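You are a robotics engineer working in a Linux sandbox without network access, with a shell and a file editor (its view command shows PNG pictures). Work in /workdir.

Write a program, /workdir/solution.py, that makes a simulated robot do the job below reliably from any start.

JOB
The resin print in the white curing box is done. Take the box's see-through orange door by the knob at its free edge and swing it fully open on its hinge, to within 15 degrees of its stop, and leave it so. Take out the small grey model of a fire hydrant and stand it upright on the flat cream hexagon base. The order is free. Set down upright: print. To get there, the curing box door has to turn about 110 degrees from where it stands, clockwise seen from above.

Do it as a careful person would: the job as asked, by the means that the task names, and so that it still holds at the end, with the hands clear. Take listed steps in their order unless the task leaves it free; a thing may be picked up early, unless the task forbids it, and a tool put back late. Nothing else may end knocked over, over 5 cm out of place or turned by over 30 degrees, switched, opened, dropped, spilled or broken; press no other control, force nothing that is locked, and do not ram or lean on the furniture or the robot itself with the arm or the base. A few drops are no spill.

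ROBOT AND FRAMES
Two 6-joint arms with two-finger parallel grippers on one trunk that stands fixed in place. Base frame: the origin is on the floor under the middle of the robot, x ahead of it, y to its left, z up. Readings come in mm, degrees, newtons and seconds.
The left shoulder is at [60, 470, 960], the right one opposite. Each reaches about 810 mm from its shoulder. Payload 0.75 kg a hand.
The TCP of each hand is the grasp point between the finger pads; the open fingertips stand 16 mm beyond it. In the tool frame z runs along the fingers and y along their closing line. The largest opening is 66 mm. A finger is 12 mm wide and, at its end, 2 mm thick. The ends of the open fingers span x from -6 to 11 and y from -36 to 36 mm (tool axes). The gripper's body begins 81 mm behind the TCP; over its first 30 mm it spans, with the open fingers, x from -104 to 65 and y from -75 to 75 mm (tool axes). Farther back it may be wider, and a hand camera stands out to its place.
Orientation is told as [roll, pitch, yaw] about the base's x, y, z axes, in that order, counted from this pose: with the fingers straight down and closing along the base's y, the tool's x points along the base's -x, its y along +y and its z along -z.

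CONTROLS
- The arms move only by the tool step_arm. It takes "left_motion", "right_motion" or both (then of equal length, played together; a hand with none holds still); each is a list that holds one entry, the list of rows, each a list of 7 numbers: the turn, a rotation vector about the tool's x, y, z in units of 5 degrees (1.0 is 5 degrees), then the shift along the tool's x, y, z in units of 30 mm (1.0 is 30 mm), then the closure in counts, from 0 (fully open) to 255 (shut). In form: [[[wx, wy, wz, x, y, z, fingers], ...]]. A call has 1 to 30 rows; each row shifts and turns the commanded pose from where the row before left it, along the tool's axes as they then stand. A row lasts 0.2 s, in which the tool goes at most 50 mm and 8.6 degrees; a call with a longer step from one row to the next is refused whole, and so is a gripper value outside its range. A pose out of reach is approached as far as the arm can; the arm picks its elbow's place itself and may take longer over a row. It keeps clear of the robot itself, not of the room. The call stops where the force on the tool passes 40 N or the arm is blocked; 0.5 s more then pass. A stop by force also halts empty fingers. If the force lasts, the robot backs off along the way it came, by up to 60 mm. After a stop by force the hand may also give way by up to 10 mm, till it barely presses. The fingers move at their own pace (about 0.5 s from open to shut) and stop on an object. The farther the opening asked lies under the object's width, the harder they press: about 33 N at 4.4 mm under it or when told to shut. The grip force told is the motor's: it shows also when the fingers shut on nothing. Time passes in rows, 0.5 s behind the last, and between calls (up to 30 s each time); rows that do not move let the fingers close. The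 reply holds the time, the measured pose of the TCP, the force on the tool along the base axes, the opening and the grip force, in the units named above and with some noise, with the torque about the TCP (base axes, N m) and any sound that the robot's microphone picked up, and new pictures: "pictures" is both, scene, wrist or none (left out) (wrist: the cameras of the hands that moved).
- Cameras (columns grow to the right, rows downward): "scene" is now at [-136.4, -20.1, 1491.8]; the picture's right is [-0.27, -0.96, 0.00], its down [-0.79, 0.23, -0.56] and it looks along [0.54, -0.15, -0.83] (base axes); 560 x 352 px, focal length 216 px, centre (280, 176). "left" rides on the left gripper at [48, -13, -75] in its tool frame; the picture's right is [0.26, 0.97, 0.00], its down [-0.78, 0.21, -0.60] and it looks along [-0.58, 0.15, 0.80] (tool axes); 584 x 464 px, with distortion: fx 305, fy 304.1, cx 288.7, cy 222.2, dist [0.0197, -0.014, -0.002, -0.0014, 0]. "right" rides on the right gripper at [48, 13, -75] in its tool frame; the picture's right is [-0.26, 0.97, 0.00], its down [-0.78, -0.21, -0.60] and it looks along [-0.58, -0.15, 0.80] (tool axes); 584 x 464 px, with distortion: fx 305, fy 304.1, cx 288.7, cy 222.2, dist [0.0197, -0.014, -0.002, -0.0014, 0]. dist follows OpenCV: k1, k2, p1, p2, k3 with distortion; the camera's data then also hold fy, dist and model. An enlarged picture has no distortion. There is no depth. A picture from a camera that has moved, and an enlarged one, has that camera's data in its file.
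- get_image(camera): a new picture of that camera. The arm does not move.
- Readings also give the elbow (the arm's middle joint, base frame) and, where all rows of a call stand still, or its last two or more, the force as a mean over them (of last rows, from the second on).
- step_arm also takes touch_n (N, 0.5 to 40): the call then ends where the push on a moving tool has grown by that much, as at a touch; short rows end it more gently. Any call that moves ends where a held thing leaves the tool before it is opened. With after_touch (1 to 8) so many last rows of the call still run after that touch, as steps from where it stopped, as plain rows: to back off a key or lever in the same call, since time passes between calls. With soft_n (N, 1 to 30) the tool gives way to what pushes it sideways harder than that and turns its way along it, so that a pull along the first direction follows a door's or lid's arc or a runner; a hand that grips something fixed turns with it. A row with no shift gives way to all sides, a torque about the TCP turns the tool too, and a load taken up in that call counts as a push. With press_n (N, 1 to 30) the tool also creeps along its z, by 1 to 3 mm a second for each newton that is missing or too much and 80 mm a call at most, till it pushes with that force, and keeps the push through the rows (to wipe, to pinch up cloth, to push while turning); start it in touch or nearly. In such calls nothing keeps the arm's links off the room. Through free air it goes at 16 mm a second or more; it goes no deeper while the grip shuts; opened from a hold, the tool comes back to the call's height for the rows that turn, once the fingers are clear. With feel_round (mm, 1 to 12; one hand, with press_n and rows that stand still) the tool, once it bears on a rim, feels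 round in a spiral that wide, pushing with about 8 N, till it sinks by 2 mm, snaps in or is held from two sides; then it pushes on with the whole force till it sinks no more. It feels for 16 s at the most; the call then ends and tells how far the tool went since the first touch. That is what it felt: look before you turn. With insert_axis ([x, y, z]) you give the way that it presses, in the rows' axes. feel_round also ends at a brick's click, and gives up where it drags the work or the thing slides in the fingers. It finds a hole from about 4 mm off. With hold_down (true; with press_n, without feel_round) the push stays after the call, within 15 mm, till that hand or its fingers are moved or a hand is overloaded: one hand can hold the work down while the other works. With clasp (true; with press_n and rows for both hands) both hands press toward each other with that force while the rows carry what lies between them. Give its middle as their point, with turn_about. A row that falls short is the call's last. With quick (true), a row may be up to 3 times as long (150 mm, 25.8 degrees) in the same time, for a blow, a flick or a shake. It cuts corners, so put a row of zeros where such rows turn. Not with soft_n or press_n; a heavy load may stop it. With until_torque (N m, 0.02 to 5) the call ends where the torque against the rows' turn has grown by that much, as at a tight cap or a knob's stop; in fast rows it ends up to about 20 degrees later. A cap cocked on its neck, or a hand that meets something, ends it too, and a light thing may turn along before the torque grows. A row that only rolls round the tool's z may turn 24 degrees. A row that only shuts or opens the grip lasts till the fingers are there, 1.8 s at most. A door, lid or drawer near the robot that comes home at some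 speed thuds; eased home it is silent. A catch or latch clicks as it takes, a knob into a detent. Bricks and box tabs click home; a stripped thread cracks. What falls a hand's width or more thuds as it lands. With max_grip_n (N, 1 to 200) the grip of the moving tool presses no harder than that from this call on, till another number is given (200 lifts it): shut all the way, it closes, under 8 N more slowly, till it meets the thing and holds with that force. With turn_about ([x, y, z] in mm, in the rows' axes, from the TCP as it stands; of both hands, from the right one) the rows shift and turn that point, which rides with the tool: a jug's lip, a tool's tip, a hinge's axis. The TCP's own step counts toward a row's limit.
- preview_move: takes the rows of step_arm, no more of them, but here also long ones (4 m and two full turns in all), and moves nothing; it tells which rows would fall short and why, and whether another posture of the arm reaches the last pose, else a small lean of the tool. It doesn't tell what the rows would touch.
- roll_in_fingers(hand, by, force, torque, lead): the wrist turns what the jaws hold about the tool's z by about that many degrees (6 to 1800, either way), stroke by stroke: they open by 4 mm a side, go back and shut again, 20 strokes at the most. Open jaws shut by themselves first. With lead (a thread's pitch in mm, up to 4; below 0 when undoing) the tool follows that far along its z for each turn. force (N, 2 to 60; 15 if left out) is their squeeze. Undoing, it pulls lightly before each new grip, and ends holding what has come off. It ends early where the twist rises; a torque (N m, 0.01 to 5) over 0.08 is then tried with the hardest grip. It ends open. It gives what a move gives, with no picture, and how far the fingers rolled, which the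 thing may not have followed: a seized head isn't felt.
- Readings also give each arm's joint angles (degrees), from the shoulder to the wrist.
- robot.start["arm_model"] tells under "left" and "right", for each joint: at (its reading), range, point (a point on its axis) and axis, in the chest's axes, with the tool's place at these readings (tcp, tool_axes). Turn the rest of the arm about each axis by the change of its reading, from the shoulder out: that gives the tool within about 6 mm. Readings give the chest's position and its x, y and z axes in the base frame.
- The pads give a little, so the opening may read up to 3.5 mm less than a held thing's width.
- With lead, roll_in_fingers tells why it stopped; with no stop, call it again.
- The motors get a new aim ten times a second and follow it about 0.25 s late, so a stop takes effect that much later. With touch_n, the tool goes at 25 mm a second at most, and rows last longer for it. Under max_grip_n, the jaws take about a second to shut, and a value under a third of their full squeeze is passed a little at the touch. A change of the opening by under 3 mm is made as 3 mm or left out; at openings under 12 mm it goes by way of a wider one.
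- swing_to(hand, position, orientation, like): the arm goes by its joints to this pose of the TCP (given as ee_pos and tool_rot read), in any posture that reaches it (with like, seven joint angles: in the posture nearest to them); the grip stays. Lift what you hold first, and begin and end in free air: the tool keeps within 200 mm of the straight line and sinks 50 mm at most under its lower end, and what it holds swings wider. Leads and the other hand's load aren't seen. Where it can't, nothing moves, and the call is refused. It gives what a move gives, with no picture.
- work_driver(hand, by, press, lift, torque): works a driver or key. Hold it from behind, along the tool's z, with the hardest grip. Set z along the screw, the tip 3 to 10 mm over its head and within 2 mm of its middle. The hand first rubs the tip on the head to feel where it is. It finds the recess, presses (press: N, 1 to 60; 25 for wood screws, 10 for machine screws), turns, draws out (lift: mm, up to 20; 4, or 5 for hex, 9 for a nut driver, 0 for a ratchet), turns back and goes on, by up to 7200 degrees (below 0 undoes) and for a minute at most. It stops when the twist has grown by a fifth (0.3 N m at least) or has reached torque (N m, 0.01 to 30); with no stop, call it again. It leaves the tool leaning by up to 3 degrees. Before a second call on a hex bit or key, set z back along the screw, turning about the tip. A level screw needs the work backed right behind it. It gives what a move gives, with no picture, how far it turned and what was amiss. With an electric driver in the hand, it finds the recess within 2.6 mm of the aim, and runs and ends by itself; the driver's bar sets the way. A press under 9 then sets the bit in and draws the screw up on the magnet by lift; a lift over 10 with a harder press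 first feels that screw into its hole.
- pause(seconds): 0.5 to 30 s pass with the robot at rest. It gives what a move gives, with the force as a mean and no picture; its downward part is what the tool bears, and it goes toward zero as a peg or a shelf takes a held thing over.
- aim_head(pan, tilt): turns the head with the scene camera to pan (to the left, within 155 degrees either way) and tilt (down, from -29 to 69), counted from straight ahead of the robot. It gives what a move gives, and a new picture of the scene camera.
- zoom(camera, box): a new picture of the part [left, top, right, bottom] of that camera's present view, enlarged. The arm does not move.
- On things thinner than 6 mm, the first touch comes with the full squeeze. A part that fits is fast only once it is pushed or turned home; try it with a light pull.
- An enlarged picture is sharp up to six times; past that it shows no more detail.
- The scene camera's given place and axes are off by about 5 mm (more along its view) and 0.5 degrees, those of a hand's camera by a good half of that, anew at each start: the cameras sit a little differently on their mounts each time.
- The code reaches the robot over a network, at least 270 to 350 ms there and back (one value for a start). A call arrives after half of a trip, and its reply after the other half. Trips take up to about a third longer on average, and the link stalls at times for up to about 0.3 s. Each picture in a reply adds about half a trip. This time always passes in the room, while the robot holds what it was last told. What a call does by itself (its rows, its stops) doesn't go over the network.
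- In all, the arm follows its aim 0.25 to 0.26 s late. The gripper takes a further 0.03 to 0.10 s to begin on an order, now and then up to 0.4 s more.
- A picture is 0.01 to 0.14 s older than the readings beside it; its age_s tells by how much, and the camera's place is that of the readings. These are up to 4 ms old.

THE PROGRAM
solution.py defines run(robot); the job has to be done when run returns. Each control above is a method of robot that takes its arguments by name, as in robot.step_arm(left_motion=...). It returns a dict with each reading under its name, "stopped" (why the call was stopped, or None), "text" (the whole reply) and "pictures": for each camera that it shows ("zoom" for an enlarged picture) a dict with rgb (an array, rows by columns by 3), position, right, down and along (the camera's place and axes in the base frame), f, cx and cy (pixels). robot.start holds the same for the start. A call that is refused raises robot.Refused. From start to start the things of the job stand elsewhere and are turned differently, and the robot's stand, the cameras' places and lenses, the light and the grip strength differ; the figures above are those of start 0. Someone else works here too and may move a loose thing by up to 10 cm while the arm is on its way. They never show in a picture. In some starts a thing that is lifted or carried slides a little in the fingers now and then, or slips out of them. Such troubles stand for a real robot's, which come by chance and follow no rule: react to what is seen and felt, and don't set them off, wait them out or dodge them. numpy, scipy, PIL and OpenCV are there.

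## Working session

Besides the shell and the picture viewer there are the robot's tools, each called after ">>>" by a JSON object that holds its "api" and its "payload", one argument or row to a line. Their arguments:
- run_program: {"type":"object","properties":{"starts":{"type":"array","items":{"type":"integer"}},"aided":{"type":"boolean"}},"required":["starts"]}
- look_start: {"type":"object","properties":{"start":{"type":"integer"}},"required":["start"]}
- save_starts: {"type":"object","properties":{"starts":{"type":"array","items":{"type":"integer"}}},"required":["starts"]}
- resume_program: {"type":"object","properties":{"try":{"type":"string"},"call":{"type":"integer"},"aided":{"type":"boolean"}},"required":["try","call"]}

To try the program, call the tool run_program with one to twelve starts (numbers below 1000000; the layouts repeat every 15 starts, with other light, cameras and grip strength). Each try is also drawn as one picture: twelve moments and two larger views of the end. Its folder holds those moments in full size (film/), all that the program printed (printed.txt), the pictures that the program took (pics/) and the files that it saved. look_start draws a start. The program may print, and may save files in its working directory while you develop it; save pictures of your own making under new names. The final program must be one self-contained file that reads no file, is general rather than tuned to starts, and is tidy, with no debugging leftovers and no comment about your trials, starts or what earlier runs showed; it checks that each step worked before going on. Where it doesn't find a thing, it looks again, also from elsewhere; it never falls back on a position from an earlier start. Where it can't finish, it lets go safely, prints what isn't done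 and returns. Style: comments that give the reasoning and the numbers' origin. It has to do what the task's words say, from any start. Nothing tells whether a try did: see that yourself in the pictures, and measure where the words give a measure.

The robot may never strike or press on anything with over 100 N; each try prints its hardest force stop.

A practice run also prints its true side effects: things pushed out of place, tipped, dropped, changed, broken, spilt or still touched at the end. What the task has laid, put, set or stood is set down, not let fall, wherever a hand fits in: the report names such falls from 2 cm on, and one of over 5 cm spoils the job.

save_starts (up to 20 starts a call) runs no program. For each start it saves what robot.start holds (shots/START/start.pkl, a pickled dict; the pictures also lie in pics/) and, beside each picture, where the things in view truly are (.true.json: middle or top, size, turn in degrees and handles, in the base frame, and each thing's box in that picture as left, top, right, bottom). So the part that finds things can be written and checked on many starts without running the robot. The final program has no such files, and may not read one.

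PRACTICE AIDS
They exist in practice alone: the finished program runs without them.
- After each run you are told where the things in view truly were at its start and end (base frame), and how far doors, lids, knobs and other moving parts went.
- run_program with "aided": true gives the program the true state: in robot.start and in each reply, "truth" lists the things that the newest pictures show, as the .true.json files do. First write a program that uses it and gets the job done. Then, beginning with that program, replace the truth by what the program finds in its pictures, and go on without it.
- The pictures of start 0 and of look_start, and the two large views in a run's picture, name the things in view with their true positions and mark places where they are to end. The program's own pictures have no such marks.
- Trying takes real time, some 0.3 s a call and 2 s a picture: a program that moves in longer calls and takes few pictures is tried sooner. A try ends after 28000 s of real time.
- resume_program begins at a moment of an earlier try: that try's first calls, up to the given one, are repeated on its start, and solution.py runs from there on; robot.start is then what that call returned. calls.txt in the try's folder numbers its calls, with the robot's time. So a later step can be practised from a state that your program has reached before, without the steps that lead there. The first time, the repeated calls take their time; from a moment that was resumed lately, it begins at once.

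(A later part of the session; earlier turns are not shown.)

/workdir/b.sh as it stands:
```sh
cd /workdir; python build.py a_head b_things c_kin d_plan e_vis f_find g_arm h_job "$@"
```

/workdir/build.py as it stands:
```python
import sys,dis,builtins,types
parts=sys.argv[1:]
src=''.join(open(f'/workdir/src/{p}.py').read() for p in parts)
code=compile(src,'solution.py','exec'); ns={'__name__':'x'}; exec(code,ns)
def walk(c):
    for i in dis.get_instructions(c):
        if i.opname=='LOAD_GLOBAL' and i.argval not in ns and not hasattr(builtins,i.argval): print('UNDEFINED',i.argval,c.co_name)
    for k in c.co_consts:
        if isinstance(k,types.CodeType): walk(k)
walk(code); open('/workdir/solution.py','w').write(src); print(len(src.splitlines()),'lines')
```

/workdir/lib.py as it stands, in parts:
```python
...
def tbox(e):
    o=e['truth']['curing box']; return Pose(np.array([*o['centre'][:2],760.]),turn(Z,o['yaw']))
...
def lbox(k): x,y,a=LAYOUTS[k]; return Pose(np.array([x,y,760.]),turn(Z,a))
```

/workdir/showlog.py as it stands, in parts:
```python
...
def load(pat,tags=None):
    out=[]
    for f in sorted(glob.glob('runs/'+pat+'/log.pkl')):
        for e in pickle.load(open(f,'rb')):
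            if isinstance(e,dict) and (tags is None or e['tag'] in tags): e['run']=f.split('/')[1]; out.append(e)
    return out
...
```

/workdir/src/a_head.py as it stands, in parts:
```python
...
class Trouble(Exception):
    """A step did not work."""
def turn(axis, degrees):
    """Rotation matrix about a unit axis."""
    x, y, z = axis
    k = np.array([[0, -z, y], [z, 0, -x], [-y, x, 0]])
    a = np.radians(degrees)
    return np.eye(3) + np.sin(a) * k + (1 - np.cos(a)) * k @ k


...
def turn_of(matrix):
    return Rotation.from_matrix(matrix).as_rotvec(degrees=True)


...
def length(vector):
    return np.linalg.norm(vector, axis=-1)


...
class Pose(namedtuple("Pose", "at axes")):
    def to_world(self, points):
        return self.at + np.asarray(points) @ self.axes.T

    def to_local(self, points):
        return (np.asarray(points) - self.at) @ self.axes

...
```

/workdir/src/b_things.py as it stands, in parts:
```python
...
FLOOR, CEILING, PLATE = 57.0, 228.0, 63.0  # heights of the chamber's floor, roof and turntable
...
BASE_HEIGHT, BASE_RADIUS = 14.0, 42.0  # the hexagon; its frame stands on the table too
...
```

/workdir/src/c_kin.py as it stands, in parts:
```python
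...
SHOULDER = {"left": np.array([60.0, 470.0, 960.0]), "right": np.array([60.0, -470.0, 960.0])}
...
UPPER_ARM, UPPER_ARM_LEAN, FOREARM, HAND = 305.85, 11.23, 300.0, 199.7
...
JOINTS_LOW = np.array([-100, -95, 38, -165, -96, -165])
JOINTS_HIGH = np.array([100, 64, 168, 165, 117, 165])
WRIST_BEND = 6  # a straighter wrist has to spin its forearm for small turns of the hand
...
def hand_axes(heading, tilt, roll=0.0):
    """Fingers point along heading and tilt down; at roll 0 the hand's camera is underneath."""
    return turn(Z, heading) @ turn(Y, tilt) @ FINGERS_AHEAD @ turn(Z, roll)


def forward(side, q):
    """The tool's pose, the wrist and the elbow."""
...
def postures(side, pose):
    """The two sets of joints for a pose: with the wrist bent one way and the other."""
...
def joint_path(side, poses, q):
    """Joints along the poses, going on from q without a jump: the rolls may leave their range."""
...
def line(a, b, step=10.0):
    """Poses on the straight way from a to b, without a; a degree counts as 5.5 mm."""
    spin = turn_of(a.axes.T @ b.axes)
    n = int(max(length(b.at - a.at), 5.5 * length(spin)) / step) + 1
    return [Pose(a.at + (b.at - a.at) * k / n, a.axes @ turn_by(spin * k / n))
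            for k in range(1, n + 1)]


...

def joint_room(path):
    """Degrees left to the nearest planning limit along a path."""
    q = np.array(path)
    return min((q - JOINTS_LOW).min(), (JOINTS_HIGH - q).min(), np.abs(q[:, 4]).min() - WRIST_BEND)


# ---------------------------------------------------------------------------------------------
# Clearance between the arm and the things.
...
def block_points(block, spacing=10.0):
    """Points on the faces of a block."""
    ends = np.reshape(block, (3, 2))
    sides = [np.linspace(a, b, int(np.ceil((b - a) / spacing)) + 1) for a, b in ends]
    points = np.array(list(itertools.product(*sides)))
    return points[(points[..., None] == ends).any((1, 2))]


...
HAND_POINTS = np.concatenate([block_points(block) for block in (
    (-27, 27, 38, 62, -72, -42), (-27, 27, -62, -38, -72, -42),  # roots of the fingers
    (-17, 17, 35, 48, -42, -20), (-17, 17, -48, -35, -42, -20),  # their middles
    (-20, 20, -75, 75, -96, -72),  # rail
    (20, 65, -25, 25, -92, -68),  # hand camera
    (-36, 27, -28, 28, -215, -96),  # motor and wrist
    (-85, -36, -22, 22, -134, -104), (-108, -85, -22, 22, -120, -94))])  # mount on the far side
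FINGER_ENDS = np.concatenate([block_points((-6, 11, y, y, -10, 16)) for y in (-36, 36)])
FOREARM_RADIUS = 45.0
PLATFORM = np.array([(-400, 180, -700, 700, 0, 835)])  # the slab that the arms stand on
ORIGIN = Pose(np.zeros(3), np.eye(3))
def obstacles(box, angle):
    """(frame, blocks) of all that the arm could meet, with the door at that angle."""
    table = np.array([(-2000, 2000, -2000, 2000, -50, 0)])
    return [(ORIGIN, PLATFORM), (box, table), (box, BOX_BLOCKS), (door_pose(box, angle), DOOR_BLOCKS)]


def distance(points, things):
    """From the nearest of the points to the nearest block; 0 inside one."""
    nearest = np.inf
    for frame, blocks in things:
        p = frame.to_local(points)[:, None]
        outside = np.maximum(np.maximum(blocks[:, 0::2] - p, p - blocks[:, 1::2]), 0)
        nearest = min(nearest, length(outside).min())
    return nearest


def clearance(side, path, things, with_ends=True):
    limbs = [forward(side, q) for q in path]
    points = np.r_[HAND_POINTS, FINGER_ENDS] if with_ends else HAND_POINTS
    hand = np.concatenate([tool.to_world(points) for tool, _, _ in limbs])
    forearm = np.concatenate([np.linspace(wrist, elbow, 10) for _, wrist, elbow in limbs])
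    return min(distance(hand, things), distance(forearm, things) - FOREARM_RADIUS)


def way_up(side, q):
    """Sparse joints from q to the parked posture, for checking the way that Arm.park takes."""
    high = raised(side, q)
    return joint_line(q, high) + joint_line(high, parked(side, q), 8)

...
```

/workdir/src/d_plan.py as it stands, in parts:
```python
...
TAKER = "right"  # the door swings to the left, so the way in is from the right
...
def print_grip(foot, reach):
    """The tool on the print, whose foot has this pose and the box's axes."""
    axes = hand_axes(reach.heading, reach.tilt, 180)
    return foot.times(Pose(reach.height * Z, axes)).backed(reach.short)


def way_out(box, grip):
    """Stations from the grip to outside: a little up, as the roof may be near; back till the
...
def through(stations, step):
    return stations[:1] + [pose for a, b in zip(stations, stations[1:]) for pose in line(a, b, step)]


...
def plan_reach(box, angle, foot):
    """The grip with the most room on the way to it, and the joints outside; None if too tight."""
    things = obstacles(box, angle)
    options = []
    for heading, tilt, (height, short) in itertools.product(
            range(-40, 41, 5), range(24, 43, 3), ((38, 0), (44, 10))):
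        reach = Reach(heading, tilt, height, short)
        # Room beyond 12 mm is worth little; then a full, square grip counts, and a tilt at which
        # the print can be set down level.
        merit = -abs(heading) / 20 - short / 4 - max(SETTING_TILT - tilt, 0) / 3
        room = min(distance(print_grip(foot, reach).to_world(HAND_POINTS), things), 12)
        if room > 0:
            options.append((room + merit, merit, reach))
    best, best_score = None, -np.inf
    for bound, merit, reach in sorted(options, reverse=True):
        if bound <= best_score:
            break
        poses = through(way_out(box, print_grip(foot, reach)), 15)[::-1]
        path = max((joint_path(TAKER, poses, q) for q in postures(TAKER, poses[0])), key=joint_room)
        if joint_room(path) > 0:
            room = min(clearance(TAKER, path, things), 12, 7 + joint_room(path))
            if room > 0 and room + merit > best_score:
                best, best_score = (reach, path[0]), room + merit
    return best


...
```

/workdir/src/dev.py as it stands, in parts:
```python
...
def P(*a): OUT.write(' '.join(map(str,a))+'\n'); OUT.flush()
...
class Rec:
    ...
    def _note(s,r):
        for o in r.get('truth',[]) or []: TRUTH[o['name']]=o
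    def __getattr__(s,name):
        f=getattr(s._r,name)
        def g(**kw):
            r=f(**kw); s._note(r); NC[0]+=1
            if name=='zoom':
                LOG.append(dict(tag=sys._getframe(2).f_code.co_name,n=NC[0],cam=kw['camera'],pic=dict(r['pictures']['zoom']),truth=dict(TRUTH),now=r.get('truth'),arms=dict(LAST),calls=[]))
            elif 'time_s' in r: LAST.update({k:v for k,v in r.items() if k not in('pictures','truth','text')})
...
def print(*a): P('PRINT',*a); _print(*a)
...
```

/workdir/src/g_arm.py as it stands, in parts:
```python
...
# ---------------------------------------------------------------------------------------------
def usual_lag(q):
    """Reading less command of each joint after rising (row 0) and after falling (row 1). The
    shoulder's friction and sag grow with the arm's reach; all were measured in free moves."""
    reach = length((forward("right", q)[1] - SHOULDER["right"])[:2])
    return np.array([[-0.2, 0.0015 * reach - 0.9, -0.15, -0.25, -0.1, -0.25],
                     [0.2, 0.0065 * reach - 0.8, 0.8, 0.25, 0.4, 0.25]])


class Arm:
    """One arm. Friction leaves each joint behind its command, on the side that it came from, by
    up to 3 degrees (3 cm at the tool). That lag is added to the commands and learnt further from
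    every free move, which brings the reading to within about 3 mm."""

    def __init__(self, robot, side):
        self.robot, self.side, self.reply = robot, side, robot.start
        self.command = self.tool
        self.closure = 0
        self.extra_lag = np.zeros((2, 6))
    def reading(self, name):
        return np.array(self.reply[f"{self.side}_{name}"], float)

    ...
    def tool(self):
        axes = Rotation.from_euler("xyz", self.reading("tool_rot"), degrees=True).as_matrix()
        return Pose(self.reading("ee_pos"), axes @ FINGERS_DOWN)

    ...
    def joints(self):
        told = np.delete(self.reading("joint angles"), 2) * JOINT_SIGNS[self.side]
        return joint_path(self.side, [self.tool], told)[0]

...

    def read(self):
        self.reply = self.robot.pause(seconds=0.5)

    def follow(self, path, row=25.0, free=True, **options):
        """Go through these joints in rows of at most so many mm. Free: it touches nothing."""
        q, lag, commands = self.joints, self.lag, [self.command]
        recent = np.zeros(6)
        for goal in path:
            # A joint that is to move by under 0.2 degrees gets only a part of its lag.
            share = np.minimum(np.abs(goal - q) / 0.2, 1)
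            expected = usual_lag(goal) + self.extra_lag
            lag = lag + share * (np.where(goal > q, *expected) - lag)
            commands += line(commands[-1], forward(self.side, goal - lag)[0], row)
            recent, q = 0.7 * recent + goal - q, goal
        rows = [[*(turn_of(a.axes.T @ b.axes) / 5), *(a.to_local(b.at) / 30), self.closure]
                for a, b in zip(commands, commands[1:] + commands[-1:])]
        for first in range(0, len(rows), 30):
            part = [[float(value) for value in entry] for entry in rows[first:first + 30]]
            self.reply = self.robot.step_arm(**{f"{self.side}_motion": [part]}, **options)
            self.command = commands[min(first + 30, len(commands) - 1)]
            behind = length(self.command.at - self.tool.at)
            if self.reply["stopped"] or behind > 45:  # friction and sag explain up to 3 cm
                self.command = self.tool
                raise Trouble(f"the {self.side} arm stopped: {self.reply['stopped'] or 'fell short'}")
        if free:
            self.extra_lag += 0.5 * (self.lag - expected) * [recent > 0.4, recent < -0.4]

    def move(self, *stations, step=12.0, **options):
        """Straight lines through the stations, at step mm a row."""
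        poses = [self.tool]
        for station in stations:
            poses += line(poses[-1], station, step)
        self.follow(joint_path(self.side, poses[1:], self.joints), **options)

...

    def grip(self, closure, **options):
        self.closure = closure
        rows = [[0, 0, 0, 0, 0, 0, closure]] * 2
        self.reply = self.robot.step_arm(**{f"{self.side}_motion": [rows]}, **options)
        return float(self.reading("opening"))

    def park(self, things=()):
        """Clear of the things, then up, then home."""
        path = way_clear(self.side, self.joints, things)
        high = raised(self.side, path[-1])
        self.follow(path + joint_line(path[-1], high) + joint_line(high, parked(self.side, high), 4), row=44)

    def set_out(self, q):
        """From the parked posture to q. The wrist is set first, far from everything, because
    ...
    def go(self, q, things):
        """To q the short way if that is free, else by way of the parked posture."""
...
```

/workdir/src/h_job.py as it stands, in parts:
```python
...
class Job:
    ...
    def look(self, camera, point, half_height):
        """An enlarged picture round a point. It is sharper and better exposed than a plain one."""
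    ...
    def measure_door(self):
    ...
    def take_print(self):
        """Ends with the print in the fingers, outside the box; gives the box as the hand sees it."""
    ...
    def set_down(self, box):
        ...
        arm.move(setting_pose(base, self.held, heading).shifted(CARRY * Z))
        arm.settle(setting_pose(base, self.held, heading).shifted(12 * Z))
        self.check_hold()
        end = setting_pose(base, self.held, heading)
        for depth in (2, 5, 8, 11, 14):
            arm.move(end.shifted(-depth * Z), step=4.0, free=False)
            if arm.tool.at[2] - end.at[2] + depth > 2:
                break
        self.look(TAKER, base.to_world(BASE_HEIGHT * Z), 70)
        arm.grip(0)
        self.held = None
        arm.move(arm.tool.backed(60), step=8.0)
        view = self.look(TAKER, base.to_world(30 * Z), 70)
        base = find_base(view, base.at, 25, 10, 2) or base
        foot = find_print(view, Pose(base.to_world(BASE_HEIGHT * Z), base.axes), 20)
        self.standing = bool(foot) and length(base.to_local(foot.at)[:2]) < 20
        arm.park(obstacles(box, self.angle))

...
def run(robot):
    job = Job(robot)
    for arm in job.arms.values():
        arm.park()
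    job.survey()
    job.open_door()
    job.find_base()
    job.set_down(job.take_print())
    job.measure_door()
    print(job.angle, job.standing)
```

```bash
cd /workdir; cat > src/x5.py <<'E'

def run(robot):
    arm=Arm(robot,'right'); arm.park()
    def pose(d): 
        ax=hand_axes(22,27,180); return Pose(SHOULDER['right']+turn(Z,10)@[d,0,60]+ax[:,2]*HAND,ax)
    q=max(postures('right',pose(520)),key=lambda q:joint_room([q]))
    arm.set_out(q)
    for d,s in ((560,8),(596,8),(592,1),(586,1),(578,1.5),(568,2),(550,3),(520,4),(580,8),(565,8),(545,8)):
        try: arm.move(pose(d),step=s)
        except Trouble as t: print(str(t)[:60])
        print(d,s,np.round(arm.joints)[1:3],round(length(arm.reading('wrist_force'))),arm.tool.at-pose(d).at)
E
sh b.sh x5 dev
```

```text
1119 lines
```

>>> {"api": "run_program", "payload": {
  "starts": [7,22,1],
  "aided": true
}}

```text
start 7: the program ran to its end; ended at 47 s after 14 calls; force stops 0; side effects: none; picture: runs/016_start7/film.png
truly, at the start (base frame, mm): curing box door middle [544.0, -27.0, 906.0], turned to 0.0 degrees (shut 0.0, open 110.0); bare hexagon base middle [702.0, -229.0, 767.0], turned -72.0 degrees; curing box middle [615.0, 49.0, 877.0], turned 45.0 degrees; start key middle [587.0, -64.0, 793.0], slid to -0.0 (shut 0.0, open 2.0)
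truly, at the end (base frame, mm): curing box door middle [544.0, -27.0, 906.0], turned to 0.0 degrees (shut 0.0, open 110.0); bare hexagon base middle [702.0, -229.0, 767.0], turned -72.0 degrees; pot lid middle [1009.0, -226.0, 791.0], turned -45.0 degrees; shaker switch middle [978.0, -170.0, 791.0], turned to -9.0 degrees (shut -9.0, open 9.0); red paint pot middle [1009.0, -226.0, 776.0], turned -45.0 degrees; pot lid middle [1047.0, -267.0, 791.0], turned -45.0 degrees; unpainted plaque middle [873.0, -74.0, 762.0], turned -39.0 degrees; black paint pot middle [1047.0, -267.0, 776.0], turned -45.0 degrees; shaker cup middle [1001.0, -110.0, 841.0], slid to -0.0 (shut 0.0, open 4.0); pot lid middle [1085.0, -308.0, 791.0], turned -45.0 degrees; paint shaker middle [1001.0, -110.0, 795.0], turned 45.0 degrees; gold paint pot middle [1085.0, -308.0, 776.0], turned -45.0 degrees; mixing cup middle [1082.0, -184.0, 785.0], turned -165.0 degrees; mixing cup middle [1122.0, -243.0, 785.0], turned -165.0 degrees; curing box middle [615.0, 49.0, 877.0], turned 45.0 degrees; bell print middle [813.0, 85.0, 782.0], turned 65.0 degrees
truly, parts that move: curing box door turns from 0 (shut) to 110 (open) degrees: 0 at the start, 0 to 0 on the way, 0 at the end; start key slides from 0 (shut) to 2 (open) mm: -0 at the start, -0 to -0 on the way, -0 at the end; shaker switch turns from -9 (shut) to 9 (open) degrees: -9 at the start, -9 to -9 on the way, -9 at the end; shaker cup slides from 0 (shut) to 4 (open) mm: -0 at the start, -0 to -0 on the way, -0 at the end
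560 8 [51. 55.] 23 [-1.6  0.9 -7. ]
596 8 [65. 27.] 32 [-0.1  3.  -3.4]
the right arm stopped: fell short
592 1 [63. 33.] 38 [-0.1  0.8 -3.6]
586 1 [57. 38.] 35 [ 1.5  0.8 42.1]
578 1.5 [55. 44.] 19 [ 2.2 -0.  24.9]
568 2 [52. 51.] 29 [ 0.2  0.4 18.5]
550 3 [47. 59.] 21 [ 1.   0.9 19.7]
520 4 [42. 71.] 22 [1.1 2.7 8.6]
580 8 [54. 43.] 30 [ 1.2  0.3 43.6]
565 8 [52. 52.] 28 [0.5 0.8 7.8]
545 8 [47. 61.] 26 [0.4 0.6 1.9]

start 22: the program ran to its end; ended at 45 s after 14 calls; force stops 0; side effects: none; picture: runs/016_start22/film.png
truly, at the start (base frame, mm): curing box door middle [544.0, -27.0, 906.0], turned to 0.0 degrees (shut 0.0, open 110.0); bare hexagon base middle [702.0, -229.0, 767.0], turned -72.0 degrees; curing box middle [615.0, 49.0, 877.0], turned 45.0 degrees; start key middle [587.0, -64.0, 793.0], slid to -0.0 (shut 0.0, open 2.0)
truly, at the end (base frame, mm): curing box door middle [544.0, -27.0, 906.0], turned to 0.0 degrees (shut 0.0, open 110.0); bare hexagon base middle [702.0, -229.0, 767.0], turned -72.0 degrees; pot lid middle [1009.0, -226.0, 791.0], turned -45.0 degrees; shaker switch middle [978.0, -170.0, 791.0], turned to -9.0 degrees (shut -9.0, open 9.0); red paint pot middle [1009.0, -226.0, 776.0], turned -45.0 degrees; pot lid middle [1047.0, -267.0, 791.0], turned -45.0 degrees; unpainted plaque middle [873.0, -74.0, 762.0], turned -39.0 degrees; curing box middle [615.0, 49.0, 877.0], turned 45.0 degrees; black paint pot middle [1047.0, -267.0, 776.0], turned -45.0 degrees; shaker cup middle [1001.0, -110.0, 841.0], slid to -0.0 (shut 0.0, open 4.0); paint shaker middle [1001.0, -110.0, 795.0], turned 45.0 degrees; pot lid middle [1085.0, -308.0, 791.0], turned -45.0 degrees; gold paint pot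 middle [1085.0, -308.0, 776.0], turned -45.0 degrees; mixing cup middle [1082.0, -184.0, 785.0], turned -165.0 degrees; mixing cup middle [1122.0, -243.0, 785.0], turned -165.0 degrees; bell print middle [813.0, 85.0, 782.0], turned 65.0 degrees
truly, parts that move: curing box door turns from 0 (shut) to 110 (open) degrees: 0 at the start, 0 to 0 on the way, 0 at the end; start key slides from 0 (shut) to 2 (open) mm: -0 at the start, -0 to -0 on the way, -0 at the end; shaker switch turns from -9 (shut) to 9 (open) degrees: -9 at the start, -9 to -9 on the way, -9 at the end; shaker cup slides from 0 (shut) to 4 (open) mm: -0 at the start, -0 to -0 on the way, -0 at the end
560 8 [51. 55.] 22 [-1.7  0.9 -1.9]
596 8 [64. 31.] 32 [-2.4  0.8 -2.5]
the right arm stopped: fell short
592 1 [62. 35.] 36 [-2.5  0.3 -5.3]
586 1 [56. 39.] 35 [ 0.7  0.4 42.5]
578 1.5 [56. 44.] 19 [ 2.1  0.6 16.2]
568 2 [52. 51.] 30 [ 0.8  0.7 16.4]
550 3 [48. 59.] 26 [0.3 1.3 9.1]
520 4 [42. 72.] 23 [0.4 3.1 3.1]
580 8 [55. 42.] 27 [ 2.9  2.7 44.8]
565 8 [52. 51.] 28 [0.6 3.4 6.3]
545 8 [48. 61.] 26 [ 0.6  2.3 -0.1]

start 1: the program ran to its end; ended at 45 s after 15 calls; force stops 0; side effects: none; picture: runs/016_start1/film.png
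truly, at the start (base frame, mm): curing box door middle [509.0, -63.0, 906.0], turned to 0.0 degrees (shut 0.0, open 110.0); bare hexagon base middle [725.0, -289.0, 767.0], turned -119.0 degrees; curing box middle [580.0, 14.0, 877.0], turned 45.0 degrees
truly, at the end (base frame, mm): curing box door middle [509.0, -63.0, 906.0], turned to 0.0 degrees (shut 0.0, open 110.0); bare hexagon base middle [725.0, -289.0, 767.0], turned -119.0 degrees; shaker switch middle [942.0, -205.0, 791.0], turned to -9.0 degrees (shut -9.0, open 9.0); pot lid middle [974.0, -261.0, 791.0], turned -45.0 degrees; unpainted plaque middle [838.0, -110.0, 762.0], turned -39.0 degrees; red paint pot middle [974.0, -261.0, 776.0], turned -45.0 degrees; shaker cup middle [965.0, -145.0, 841.0], slid to -0.0 (shut 0.0, open 4.0); rough round base middle [781.0, -60.0, 764.0], turned 45.0 degrees; paint shaker middle [965.0, -145.0, 795.0], turned 45.0 degrees; pot lid middle [1012.0, -302.0, 791.0], turned -45.0 degrees; curing box middle [580.0, 14.0, 877.0], turned 45.0 degrees; black paint pot middle [1012.0, -302.0, 776.0], turned -45.0 degrees; pot lid middle [1050.0, -343.0, 791.0], turned -45.0 degrees; mixing cup middle [1046.0, -219.0, 785.0], turned -165.0 degrees; gold paint pot middle [1050.0, -343.0, 776.0], turned -45.0 degrees; mixing cup middle [1087.0, -278.0, 785.0], turned -165.0 degrees
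truly, parts that move: curing box door turns from 0 (shut) to 110 (open) degrees: 0 at the start, 0 to 0 on the way, 0 at the end; shaker switch turns from -9 (shut) to 9 (open) degrees: -9 at the start, -9 to -9 on the way, -9 at the end; shaker cup slides from 0 (shut) to 4 (open) mm: -0 at the start, -0 to -0 on the way, -0 at the end
560 8 [52. 55.] 25 [-1.4  0.6 -6.5]
596 8 [65. 28.] 33 [-0.1 -0.8 -2.6]
the right arm stopped: fell short
592 1 [62. 33.] 37 [-0.1 -0.4  0.6]
586 1 [56. 39.] 37 [ 0.5 -0.1 44.8]
578 1.5 [56. 44.] 14 [ 0.8  1.  11.8]
568 2 [52. 50.] 30 [ 2.4  2.2 22.3]
550 3 [48. 59.] 25 [ 0.3  1.3 10.4]
520 4 [42. 72.] 23 [0.1 0.6 5.3]
580 8 [54. 44.] 30 [ 0.6 -1.4 42.8]
565 8 [52. 52.] 30 [-0.3 -0.4  4.1]
545 8 [48. 61.] 25 [0.1 2.7 2.3]
```

```bash
cd /workdir; python - <<'E'
from lib import *
for r in ['012_start6','013_start0','013_start1','013_start2','013_start7']:
    L=load(r); last=None
    for i,e in enumerate(L):
        for o in e['now'] or []:
            if 'hydrant' in o['name']:
                p=tbox(e).to_local(o['centre'])
                if last is None or length(p-last)>5: print(r,i,p, {k:v for k,v in o.items() if k not in('centre','name','box')} if last is None and r=='013_start0' else o.get('yaw')); last=p
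print([o for o in L[0]['truth'].values() if 'cur' in o['name']])
E
```

```text
012_start6 6 [-49.    2.9  91. ] 0.0
012_start6 22 [21.  -2.4 91. ] 0.0
012_start6 32 [-149.    -1.4  106. ] 1.0
012_start6 33 [-119.1 -234.    59. ] 7.0
012_start6 35 [ -66.3 -246.9   56. ] 7.0
012_start6 37 [ -66.3 -246.9   49. ] 7.0
012_start6 39 [ -64.3 -246.9   44. ] 7.0
013_start0 9 [-49.5   1.4  91. ] {'size': [44.0, 40.0, 57.0], 'yaw': 45.0, 'tilt': 0, 'foot_top_z': [823.0, 880.0]}
013_start0 20 [-148.5   -5.7  103. ] 45.0
013_start0 21 [-186. -193.   91.] 11.0
013_start0 23 [-130.1 -230.5   58. ] 11.0
013_start0 24 [-130.8 -232.6   43. ] 11.0
013_start1 9 [-49.5   1.4  91. ] 45.0
013_start1 14 [18.4  2.8 91. ] 47.0
013_start2 6 [-50.   2.  91.] 0.0
013_start2 20 [-149.   10.  106.] 0.0
013_start2 21 [-133. -195.   63.] 26.0
013_start2 23 [ -63. -172.   54.] 25.0
013_start2 24 [ -61. -170.   43.] 25.0
013_start7 11 [-50.2   2.1  91. ] 45.0
013_start7 17 [ 17.  -15.6  91. ] 45.0
[{'name': 'curing box door', 'centre': [544.0, -27.0, 906.0], 'handles': [[581.0, -95.0, 905.0]], 'moves': 'turns', 'axis': [0.0, 0.0, -1.0], 'pivot': [472.0, 46.0, 900.0], 'now': 0.0, 'shut_open': [0.0, 110.0]}, {'name': 'curing box', 'centre': [615.0, 49.0, 877.0], 'size': [201.0, 200.0, 235.0], 'yaw': 45.0, 'tilt': 0, 'foot_top_z': [760.0, 995.0]}]
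```

```bash
cd /workdir; python - <<'E'
import re
def sub(f,a,b,n=1):
    s=open(f).read(); assert s.count(a)>=1,(f,a); open(f,'w').write(s.replace(a,b,n))
f='src/c_kin.py'
sub(f,"""    (-36, 27, -28, 28, -215, -96),  # motor and wrist
""","""    (-36, 27, -28, 28, -128, -96),  # motor
""")
sub(f,"""FOREARM_RADIUS = 45.0
""","""# The link before the wrist roll, from the wrist on. Its motor stands out on one side, and whether
# that side is under the box's roof depends on the roll.
LINK_POINTS = np.concatenate([block_points(block) for block in (
    (-25, 20, -27, 27, -15, 72), (-44, 12, -15, 15, 40, 72))])
FOREARM_RADII = np.array([30, 40] + [45] * 8)  # at ten places from the wrist to the elbow
""")
sub(f,"""def distance(points, things):
    \"\"\"From the nearest of the points to the nearest block; 0 inside one.\"\"\"
""","""def distance(points, things, radii=0.0):
    \"\"\"From the nearest of the points, or of balls round them, to the nearest block.\"\"\"
""")
sub(f,"nearest = min(nearest, length(outside).min())","nearest = min(nearest, (length(outside).min(1) - radii).min())")
sub(f,"""    limbs = [forward(side, q) for q in path]
    points = np.r_[HAND_POINTS, FINGER_ENDS] if with_ends else HAND_POINTS
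    hand = np.concatenate([tool.to_world(points) for tool, _, _ in limbs])
    forearm = np.concatenate([np.linspace(wrist, elbow, 10) for _, wrist, elbow in limbs])
    return min(distance(hand, things), distance(forearm, things) - FOREARM_RADIUS)
""","""    points = np.r_[HAND_POINTS, FINGER_ENDS] if with_ends else HAND_POINTS
    hand, forearm = [], []
    for q in path:
        tool, wrist, elbow = forward(side, q)
        link = Pose(wrist, tool.axes @ turn(Z, -q[5]))
        hand += [tool.to_world(points), link.to_world(LINK_POINTS)]
        forearm.append(np.linspace(wrist, elbow, len(FOREARM_RADII)))
    return min(distance(np.concatenate(hand), things),
               distance(np.concatenate(forearm), things, np.tile(FOREARM_RADII, len(path))))
""")
sub(f,"""def joint_room(path):
    \"\"\"Degrees left to the nearest planning limit along a path.\"\"\"
    q = np.array(path)
    return min((q - JOINTS_LOW).min(), (JOINTS_HIGH - q).min(), np.abs(q[:, 4]).min() - WRIST_BEND)
""","""def joint_room(path):
    \"\"\"Degrees left to the nearest planning limit along a path. At a pinch -4 will do; towards
    its limit the elbow turns about twice as far as the shoulder, so it counts half.\"\"\"
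    q = np.array(path)
    return min(((q - JOINTS_LOW) / [1, 1, 2, 1, 1, 1]).min(), (JOINTS_HIGH - q).min(),
               np.abs(q[:, 4]).min() - WRIST_BEND)
""")
f='src/d_plan.py'
sub(f,"range(-40, 41, 5), range(24, 43, 3), ((38, 0), (44, 10))):","range(-40, 41, 5), range(21, 43, 3), ((38, 0), (40, 5), (43, 10))):")
sub(f,"""        if joint_room(path) > 0:
            room = min(clearance""","""        if joint_room(path) > -4:
            room = min(clearance""")
E
cat > t2.py <<'E'
from lib import *
for k in map(int,sys.argv[1].split(',')):
    box=lbox(k); print('layout',k)
    for p in [(-50,0),(-5,54),(10,36),(18,18),(20,0),(18,-18),(10,-36),(-5,-54),(35,0),(50,0)]:
        t=time.time(); foot=Pose(box.to_world([*p,PLATE]),box.axes); r=plan_reach(box,104,foot)
        if r:
            path=joint_path('right',through(way_out(box,print_grip(foot,r[0])),15)[::-1],r[1])
            print('  ',p,tuple(r[0]),np.round(path[-1][1:]).astype(int),'jr',round(joint_room(path)),'cl',round(clearance('right',path,obstacles(box,104)),1),round(time.time()-t,1))
        else: print('  ',p,None,round(time.time()-t,1))
E
python t2.py 7,1,0,11
```

```text
layout 7
   (-50, 0) (5, 42, 38, 0) [ 54  54  16  25 160] jr 4 cl 8.5 0.5
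   (-5, 54) (30, 24, 43, 10) [ 68  35  67  36 101] jr -4 cl 1.8 0.3
   (10, 36) (20, 24, 43, 10) [ 67  36  62  26 110] jr -3 cl 6.6 0.4
   (18, 18) (5, 27, 43, 10) [ 66  36  24  16 153] jr -2 cl 4.9 0.5
   (20, 0) (5, 27, 43, 10) [ 68  33  27  18 150] jr -4 cl 4.4 0.5
   (18, -18) (-10, 27, 43, 10) [  67   34  -27   18 -150] jr -3 cl 2.8 0.5
   (10, -36) (-20, 27, 43, 10) [  67   34  -48   25 -125] jr -3 cl 0.6 0.4
   (-5, -54) (-30, 27, 43, 10) [  67   35  -58   33 -111] jr -3 cl 0.6 0.3
   (35, 0) None 0.4
   (50, 0) None 0.4
layout 1
   (-50, 0) (5, 36, 38, 0) [ 43  80  63   9 111] jr 2 cl 9.8 0.4
   (-5, 54) (35, 30, 43, 10) [56 55 68 39 93] jr 8 cl 2.4 0.5
   (10, 36) (25, 30, 40, 5) [57 55 67 30 99] jr 7 cl 6.2 0.8
   (18, 18) (10, 30, 38, 0) [ 56  57  57  14 117] jr 7 cl 6.6 0.8
   (20, 0) (5, 30, 40, 5) [ 55  59  49  11 127] jr 2 cl 3.6 0.9
   (18, -18) (-15, 30, 38, 0) [  57   56  -57   16 -116] jr 7 cl 4.8 0.9
   (10, -36) (-25, 30, 40, 5) [  56   56  -66   25 -102] jr 8 cl 6.0 0.9
   (-5, -54) (-35, 33, 43, 10) [  55   55  -61   35 -102] jr 9 cl 0.6 0.6
   (35, 0) (5, 27, 43, 10) [ 57  56  60  10 116] jr 3 cl 3.2 0.9
   (50, 0) None 0.7
layout 0
   (-50, 0) (-5, 30, 38, 0) [  43   84 -126   10  -48] jr 4 cl 12.6 0.4
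   (-5, 54) (35, 30, 43, 10) [55 58 69 34 94] jr 9 cl 2.4 0.5
   (10, 36) (25, 30, 40, 5) [ 56  57  67  25 101] jr 8 cl 6.2 0.8
   (18, 18) (10, 30, 38, 0) [ 56  58  47  10 129] jr 2 cl 6.6 0.8
   (20, 0) (-5, 30, 38, 0) [  56   57  -47   11 -129] jr 2 cl 6.6 0.5
   (18, -18) (-15, 30, 38, 0) [  57   55  -62   20 -109] jr 7 cl 4.8 1.0
   (10, -36) (-25, 30, 40, 5) [ 57  55 -67  29 -99] jr 7 cl 6.0 0.8
   (-5, -54) (-35, 33, 43, 10) [ 56  54 -61  40 -99] jr 8 cl 0.8 0.6
   (35, 0) (-5, 30, 40, 5) [  58   51  -37   13 -139] jr 2 cl 1.0 0.9
   (50, 0) None 0.7
layout 11
   (-50, 0) (0, 36, 38, 0) [ 51  63 -62  45 -91] jr 12 cl 14.4 0.3
   (-5, 54) (35, 30, 43, 10) [  53   61  -46    9 -131] jr 1 cl 2.4 0.4
   (10, 36) (25, 30, 40, 5) [  56   56  -61   18 -111] jr 8 cl 6.2 0.8
   (18, 18) (10, 30, 38, 0) [  61   47  -63   34 -103] jr 3 cl 6.6 0.8
   (20, 0) (0, 33, 38, 0) [  64   38  -56   46 -105] jr 0 cl 5.3 0.7
   (18, -18) (-5, 33, 40, 5) [ 62  43 -59  49 -99] jr 2 cl 4.0 0.5
   (10, -36) None 0.4
   (-5, -54) None 0.3
   (35, 0) (0, 30, 40, 5) [  66   35  -59   46 -104] jr -2 cl 4.2 0.6
   (50, 0) None 0.6
```

```bash
cd /workdir; python - <<'E'
def sub(f,a,b,n=1):
    s=open(f).read(); assert s.count(a)>=1,(f,a); open(f,'w').write(s.replace(a,b,n))
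f='src/g_arm.py'
s=open(f).read()
a=s.index("    def follow("); b=s.index("    def move(")
s=s[:a]+'''    def follow(self, path, row=25.0, free=True, resumptions=3):
        """Go through these joints in rows of at most so many mm. Free: it touches nothing."""
        q, lag, commands = self.joints, self.lag, [self.command]
        recent = np.zeros(6)
        for goal in unhurried([q, *path]):
            # A joint that is to move by under 0.2 degrees gets only a part of its lag.
            share = np.minimum(np.abs(goal - q) / 0.2, 1)
            expected = usual_lag(goal) + self.extra_lag
            lag = lag + share * (np.where(goal > q, *expected) - lag)
            commands += line(commands[-1], forward(self.side, goal - lag)[0], row)
            recent, q = 0.7 * recent + goal - q, goal
        rows = [[*(turn_of(a.axes.T @ b.axes) / 5), *(a.to_local(b.at) / 30), self.closure]
                for a, b in zip(commands, commands[1:] + commands[-1:])]
        for first in range(0, len(rows), 30):
            self.play(rows[first:first + 30])
            self.command = commands[min(first + 30, len(commands) - 1)]
            if self.reply["stopped"]:
                self.command, now = self.tool, self.joints
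                # Drawing in a stretched arm, friction alone can trip the force stop.
                if resumptions and "force" in self.reply["stopped"] and now[2] < min(STRETCHED, q[2]):
                    nearest = np.argmin(length(np.array(path)[:, :3] - now[:3]))
                    return self.follow(path[nearest:], row, free, resumptions - 1)
                raise Trouble(f"the {self.side} arm {self.reply['stopped']}")
        if length(forward(self.side, q)[0].at - self.tool.at) > 25:
            raise Trouble(f"the {self.side} arm fell short")
        if free:
            self.extra_lag += 0.5 * (self.lag - expected) * [recent > 0.4, recent < -0.4]

'''+s[b:]
s=s.replace('''    def read(self):
        self.reply = self.robot.pause(seconds=0.5)
''','''    def play(self, rows):
        self.reply = self.robot.step_arm(**{f"{self.side}_motion": [np.array(rows, float).tolist()]})
''')
s=s.replace('''    def grip(self, closure, **options):
        self.closure = closure
        rows = [[0, 0, 0, 0, 0, 0, closure]] * 2
        self.reply = self.robot.step_arm(**{f"{self.side}_motion": [rows]}, **options)
''','''    def grip(self, closure):
        self.closure = closure
        self.play([[0, 0, 0, 0, 0, 0, closure]] * 2)
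''')
s=s.replace('''class Arm:
''','''def unhurried(path):
    """The path without its first joints. Where the arm is stretched and its friction reads as
    30 N or more, the elbow goes only 1.5 degrees a row, as speed adds to that."""
    for a, b in zip(path, path[1:]):
        n = int(abs(b[2] - a[2]) / 1.5) + 1 if min(a[2], b[2]) < STRETCHED else 1
        yield from np.linspace(a, b, n + 1)[1:]


class Arm:
''')
s=s.replace('''def usual_lag(q):''','''STRETCHED = 48  # an elbow angle; the arm is straight at 11


def usual_lag(q):''')
s=s.replace("\n\n\n    def go(","\n\n    def go(")
open(f,'w').write(s.rstrip('\n')+'\n')
f='src/h_job.py'
sub(f,"        self.look(TAKER, base.to_world(BASE_HEIGHT * Z), 70)\n","")
sub(f,"""    job.set_down(job.take_print())
    job.measure_door()
""","""    try:
        job.set_down(job.take_print())
    except Trouble as trouble:
        print(trouble)
        a = job.arms[TAKER]
        job.look(TAKER, a.tool.at, 1000)
        job.look("scene", a.tool.at, 200)
    job.measure_door()
""")
f='src/dev.py'
sub(f,"""        for o in r.get('truth',[]) or []: TRUTH[o['name']]=o
""","""        for o in r.get('truth',[]) or []:
            old=TRUTH.get(o['name']); TRUTH[o['name']]=o
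            if 'curing box' in TRUTH and o['name'] in ('curing box','bare hexagon base') or 'hydrant' in o['name']:
                if old is None or length(np.subtract(old['centre'],o['centre']))>3 or old.get('tilt')!=o.get('tilt'):
                    b=TRUTH.get('curing box'); loc=b and Pose(np.array([*b['centre'][:2],760.]),turn(Z,b['yaw'])).to_local(o['centre'])
                    P('   TRUE',o['name'][:12],o['centre'],loc,'tilt',o.get('tilt'),'yaw',o.get('yaw'))
""")
E
sh b.sh dev
cat > ev.sh <<'E'
# events of the given runs
for r in "$@"; do echo "== $r"; grep -hE "TRUE|TEXT|STOPPED|PRINT|plan_reach|None" $r/dev.txt | grep -v "find_print.*None" | sed 's/, array.*//' | cut -c1-170; done
E
```

```text
1141 lines
```

>>> {"api": "run_program", "payload": {
  "starts": [1,7,3,4,5,8],
  "aided": true
}}

```text
start 1: the program ran to its end; ended at 167 s after 76 calls; force stops 0; side effects: none; picture: runs/017_start1/film.png
truly, at the start (base frame, mm): curing box door middle [509.0, -63.0, 906.0], turned to 0.0 degrees (shut 0.0, open 110.0); bare hexagon base middle [725.0, -289.0, 767.0], turned -119.0 degrees; curing box middle [580.0, 14.0, 877.0], turned 45.0 degrees
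truly, at the end (base frame, mm): curing box door middle [345.0, -39.0, 906.0], turned to 106.6 degrees (shut 0.0, open 110.0); hydrant print middle [724.0, -295.0, 802.0], turned 30.0 degrees; bare hexagon base middle [725.0, -289.0, 767.0], turned -119.0 degrees
truly, parts that move: curing box door turns from 0 (shut) to 110 (open) degrees: 0 at the start, 0 to 106.6 on the way, 106.6 at the end; start key slides from 0 (shut) to 2 (open) mm: -0 at the start, -0 to -0 on the way, -0 at the end; shaker switch turns from -9 (shut) to 9 (open) degrees: -9 at the start, -9 to -9 on the way, -9 at the end; shaker cup slides from 0 (shut) to 4 (open) mm: -0 at the start, -0 to -0 on the way, -0 at the end; turntable switch turns from -9 (shut) to 9 (open) degrees: -9 at the start, -9 to -9 on the way, -9 at the end; curing plate turns from 0 (shut) to 360 (open) degrees: 0 at the start, -0.1 to 0.1 on the way, 0.1 at the end
108.48270154449806 True

start 7: the program ran to its end; ended at 145 s after 69 calls; force stops 0; side effects: fresh hydrant is still touched; picture: runs/017_start7/film.png
truly, at the start (base frame, mm): curing box door middle [544.0, -27.0, 906.0], turned to 0.0 degrees (shut 0.0, open 110.0); bare hexagon base middle [702.0, -229.0, 767.0], turned -72.0 degrees; curing box middle [615.0, 49.0, 877.0], turned 45.0 degrees; start key middle [587.0, -64.0, 793.0], slid to -0.0 (shut 0.0, open 2.0)
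truly, at the end (base frame, mm): curing box door middle [381.0, -3.0, 906.0], turned to 106.3 degrees (shut 0.0, open 110.0); hydrant print middle [674.0, -288.0, 862.0], turned 39.0 degrees; bare hexagon base middle [702.0, -229.0, 767.0], turned -72.0 degrees; start key middle [587.0, -64.0, 793.0], slid to -0.0 (shut 0.0, open 2.0); unpainted plaque middle [873.0, -74.0, 762.0], turned -39.0 degrees; rough round base middle [817.0, -25.0, 764.0], turned 45.0 degrees; shaker switch middle [978.0, -170.0, 791.0], turned to -9.0 degrees (shut -9.0, open 9.0); curing plate middle [615.0, 49.0, 821.0], turned to 0.1 degrees (shut 0.0, open 360.0); curing box middle [615.0, 49.0, 877.0], turned 45.0 degrees; pot lid middle [1009.0, -226.0, 791.0], turned -45.0 degrees; red paint pot middle [1009.0, -226.0, 776.0], turned -45.0 degrees; shaker cup middle [1001.0, -110.0, 841.0], slid to -0.0 (shut 0.0, open 4.0); paint shaker middle [1001.0, -110.0, 795.0], turned 45.0 degrees; pot lid middle [1047.0, -267.0, 791.0], turned -45.0 degrees; black paint pot middle [1047.0, -267.0, 776.0], turned -45.0 degrees; bell print middle [813.0, 85.0, 782.0], turned 65.0 degrees
truly, parts that move: curing box door turns from 0 (shut) to 110 (open) degrees: 0 at the start, 0 to 106.3 on the way, 106.3 at the end; start key slides from 0 (shut) to 2 (open) mm: -0 at the start, -0 to -0 on the way, -0 at the end; shaker switch turns from -9 (shut) to 9 (open) degrees: -9 at the start, -9 to -9 on the way, -9 at the end; shaker cup slides from 0 (shut) to 4 (open) mm: -0 at the start, -0 to -0 on the way, -0 at the end; turntable switch turns from -9 (shut) to 9 (open) degrees: -9 at the start, -9 to -9 on the way, -9 at the end; curing plate turns from 0 (shut) to 360 (open) degrees: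 0 at the start, 0 to 0.2 on the way, 0.1 at the end
the hand does not see the base
107.91829788728423 False

start 3: the program ran to its end; ended at 136 s after 63 calls; force stops 0; side effects: fresh hydrant is still touched; picture: runs/017_start3/film.png
truly, at the start (base frame, mm): curing box door middle [509.0, -63.0, 906.0], turned to 0.0 degrees (shut 0.0, open 110.0); bare hexagon base middle [660.0, -188.0, 767.0], turned -44.0 degrees; curing box middle [580.0, 14.0, 877.0], turned 45.0 degrees; start key middle [551.0, -99.0, 793.0], slid to -0.0 (shut 0.0, open 2.0)
truly, at the end (base frame, mm): curing box door middle [345.0, -37.0, 906.0], turned to 107.4 degrees (shut 0.0, open 110.0); hydrant print middle [468.0, -78.0, 860.0], turned 44.0 degrees; bare hexagon base middle [660.0, -188.0, 767.0], turned -44.0 degrees; start key middle [551.0, -99.0, 793.0], slid to -0.0 (shut 0.0, open 2.0); curing plate middle [580.0, 14.0, 821.0], turned to 0.1 degrees (shut 0.0, open 360.0); curing box middle [579.0, 14.0, 877.0], turned 45.0 degrees
truly, parts that move: curing box door turns from 0 (shut) to 110 (open) degrees: 0 at the start, 0 to 107.4 on the way, 107.4 at the end; start key slides from 0 (shut) to 2 (open) mm: -0 at the start, -0 to -0 on the way, -0 at the end; shaker switch turns from -9 (shut) to 9 (open) degrees: -9 at the start, -9 to -9 on the way, -9 at the end; shaker cup slides from 0 (shut) to 4 (open) mm: -0 at the start, -0 to -0 on the way, -0 at the end; turntable switch turns from -9 (shut) to 9 (open) degrees: -9 at the start, -9 to -9 on the way, -9 at the end; curing plate turns from 0 (shut) to 360 (open) degrees: -0 at the start, -0.6 to 0.1 on the way, 0.1 at the end
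the hand does not reach the base
109.16678922872705 False

start 4: the program ran to its end; ended at 134 s after 67 calls; force stops 0; side effects: fresh hydrant is still touched; picture: runs/017_start4/film.png
truly, at the start (base frame, mm): curing box door middle [438.0, 8.0, 906.0], turned to 0.0 degrees (shut 0.0, open 110.0); bare hexagon base middle [669.0, -267.0, 767.0], turned -21.0 degrees; curing box middle [509.0, 84.0, 877.0], turned 45.0 degrees; start key middle [481.0, -29.0, 793.0], slid to -0.0 (shut 0.0, open 2.0)
truly, at the end (base frame, mm): curing box door middle [274.0, 32.0, 906.0], turned to 107.1 degrees (shut 0.0, open 110.0); hydrant print middle [406.0, -30.0, 859.0], turned 45.0 degrees; bare hexagon base middle [669.0, -267.0, 767.0], turned -21.0 degrees; start key middle [481.0, -29.0, 793.0], slid to -0.0 (shut 0.0, open 2.0); curing plate middle [509.0, 85.0, 821.0], turned to 0.4 degrees (shut 0.0, open 360.0); curing box middle [508.0, 85.0, 877.0], turned 45.0 degrees
truly, parts that move: curing box door turns from 0 (shut) to 110 (open) degrees: 0 at the start, 0 to 107.1 on the way, 107.1 at the end; start key slides from 0 (shut) to 2 (open) mm: -0 at the start, -0 to -0 on the way, -0 at the end; shaker switch turns from -9 (shut) to 9 (open) degrees: -9 at the start, -9 to -9 on the way, -9 at the end; shaker cup slides from 0 (shut) to 4 (open) mm: -0 at the start, -0 to -0 on the way, -0 at the end; turntable switch turns from -9 (shut) to 9 (open) degrees: -9 at the start, -9 to -9 on the way, -9 at the end; curing plate turns from 0 (shut) to 360 (open) degrees: -0 at the start, -0.1 to 0.6 on the way, 0.4 at the end
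the hand does not reach the base
107.96831385733147 False

start 5: the program ran to its end; ended at 186 s after 85 calls; force stops 0; side effects: fresh hydrant is still touched; picture: runs/017_start5/film.png
truly, at the start (base frame, mm): curing box door middle [509.0, -63.0, 906.0], turned to 0.0 degrees (shut 0.0, open 110.0); bare hexagon base middle [624.0, -200.0, 767.0], turned 117.0 degrees; curing box middle [580.0, 14.0, 877.0], turned 45.0 degrees
truly, at the end (base frame, mm): curing box door middle [346.0, -43.0, 906.0], turned to 107.1 degrees (shut 0.0, open 110.0); hydrant print middle [570.0, -215.0, 829.0], turned 37.0 degrees; bare hexagon base middle [624.0, -200.0, 767.0], turned 117.0 degrees; start key middle [554.0, -100.0, 793.0], slid to -0.0 (shut 0.0, open 2.0); curing plate middle [579.0, 14.0, 821.0], turned to -0.8 degrees (shut 0.0, open 360.0); curing box middle [579.0, 14.0, 877.0], turned 46.0 degrees; shaker switch middle [942.0, -205.0, 791.0], turned to -9.0 degrees (shut -9.0, open 9.0); shaker cup middle [965.0, -145.0, 841.0], slid to -0.0 (shut 0.0, open 4.0); paint shaker middle [965.0, -145.0, 795.0], turned 45.0 degrees; pot lid middle [974.0, -261.0, 791.0], turned -45.0 degrees; red paint pot middle [974.0, -261.0, 776.0], turned -45.0 degrees
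truly, parts that move: curing box door turns from 0 (shut) to 110 (open) degrees: 0 at the start, 0 to 107.1 on the way, 107.1 at the end; start key slides from 0 (shut) to 2 (open) mm: -0 at the start, -0 to -0 on the way, -0 at the end; shaker switch turns from -9 (shut) to 9 (open) degrees: -9 at the start, -9 to -9 on the way, -9 at the end; shaker cup slides from 0 (shut) to 4 (open) mm: -0 at the start, -0 to -0 on the way, -0 at the end; turntable switch turns from -9 (shut) to 9 (open) degrees: -9 at the start, -9 to -9 on the way, -9 at the end; curing plate turns from 0 (shut) to 360 (open) degrees: -0.2 at the start, -0.8 to -0.2 on the way, -0.8 at the end; turntable platter turns from 0 (shut) to 360 (open) degrees: -0 at the start, -0 to -0 on the way, -0 at the end
Print: the print is no longer where it was; backing out.
the right arm fell short
108.52097417532158 False

start 8: the program ran to its end; ended at 153 s after 69 calls; force stops 0; side effects: fresh hydrant is still touched; picture: runs/017_start8/film.png
truly, at the start (base frame, mm): curing box door middle [473.0, -27.0, 906.0], turned to 0.0 degrees (shut 0.0, open 110.0); bare hexagon base middle [514.0, -161.0, 767.0], turned 22.0 degrees; curing box middle [544.0, 49.0, 877.0], turned 45.0 degrees
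truly, at the end (base frame, mm): curing box door middle [309.0, -3.0, 906.0], turned to 107.6 degrees (shut 0.0, open 110.0); hydrant print middle [443.0, -64.0, 860.0], turned 46.0 degrees; bare hexagon base middle [514.0, -161.0, 767.0], turned 22.0 degrees; start key middle [516.0, -65.0, 793.0], slid to -0.0 (shut 0.0, open 2.0); curing plate middle [544.0, 49.0, 821.0], turned to 0.5 degrees (shut 0.0, open 360.0); curing box middle [544.0, 48.0, 877.0], turned 45.0 degrees
truly, parts that move: curing box door turns from 0 (shut) to 110 (open) degrees: 0 at the start, 0 to 107.6 on the way, 107.6 at the end; start key slides from 0 (shut) to 2 (open) mm: -0 at the start, -0 to -0 on the way, -0 at the end; shaker switch turns from -9 (shut) to 9 (open) degrees: -9 at the start, -9 to -9 on the way, -9 at the end; shaker cup slides from 0 (shut) to 4 (open) mm: -0 at the start, -0 to -0 on the way, -0 at the end; turntable switch turns from -9 (shut) to 9 (open) degrees: -9 at the start, -9 to -9 on the way, -9 at the end; curing plate turns from 0 (shut) to 360 (open) degrees: 0.1 at the start, -0.2 to 0.5 on the way, 0.5 at the end
the hand does not reach the base
108.9893764053249 False
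```

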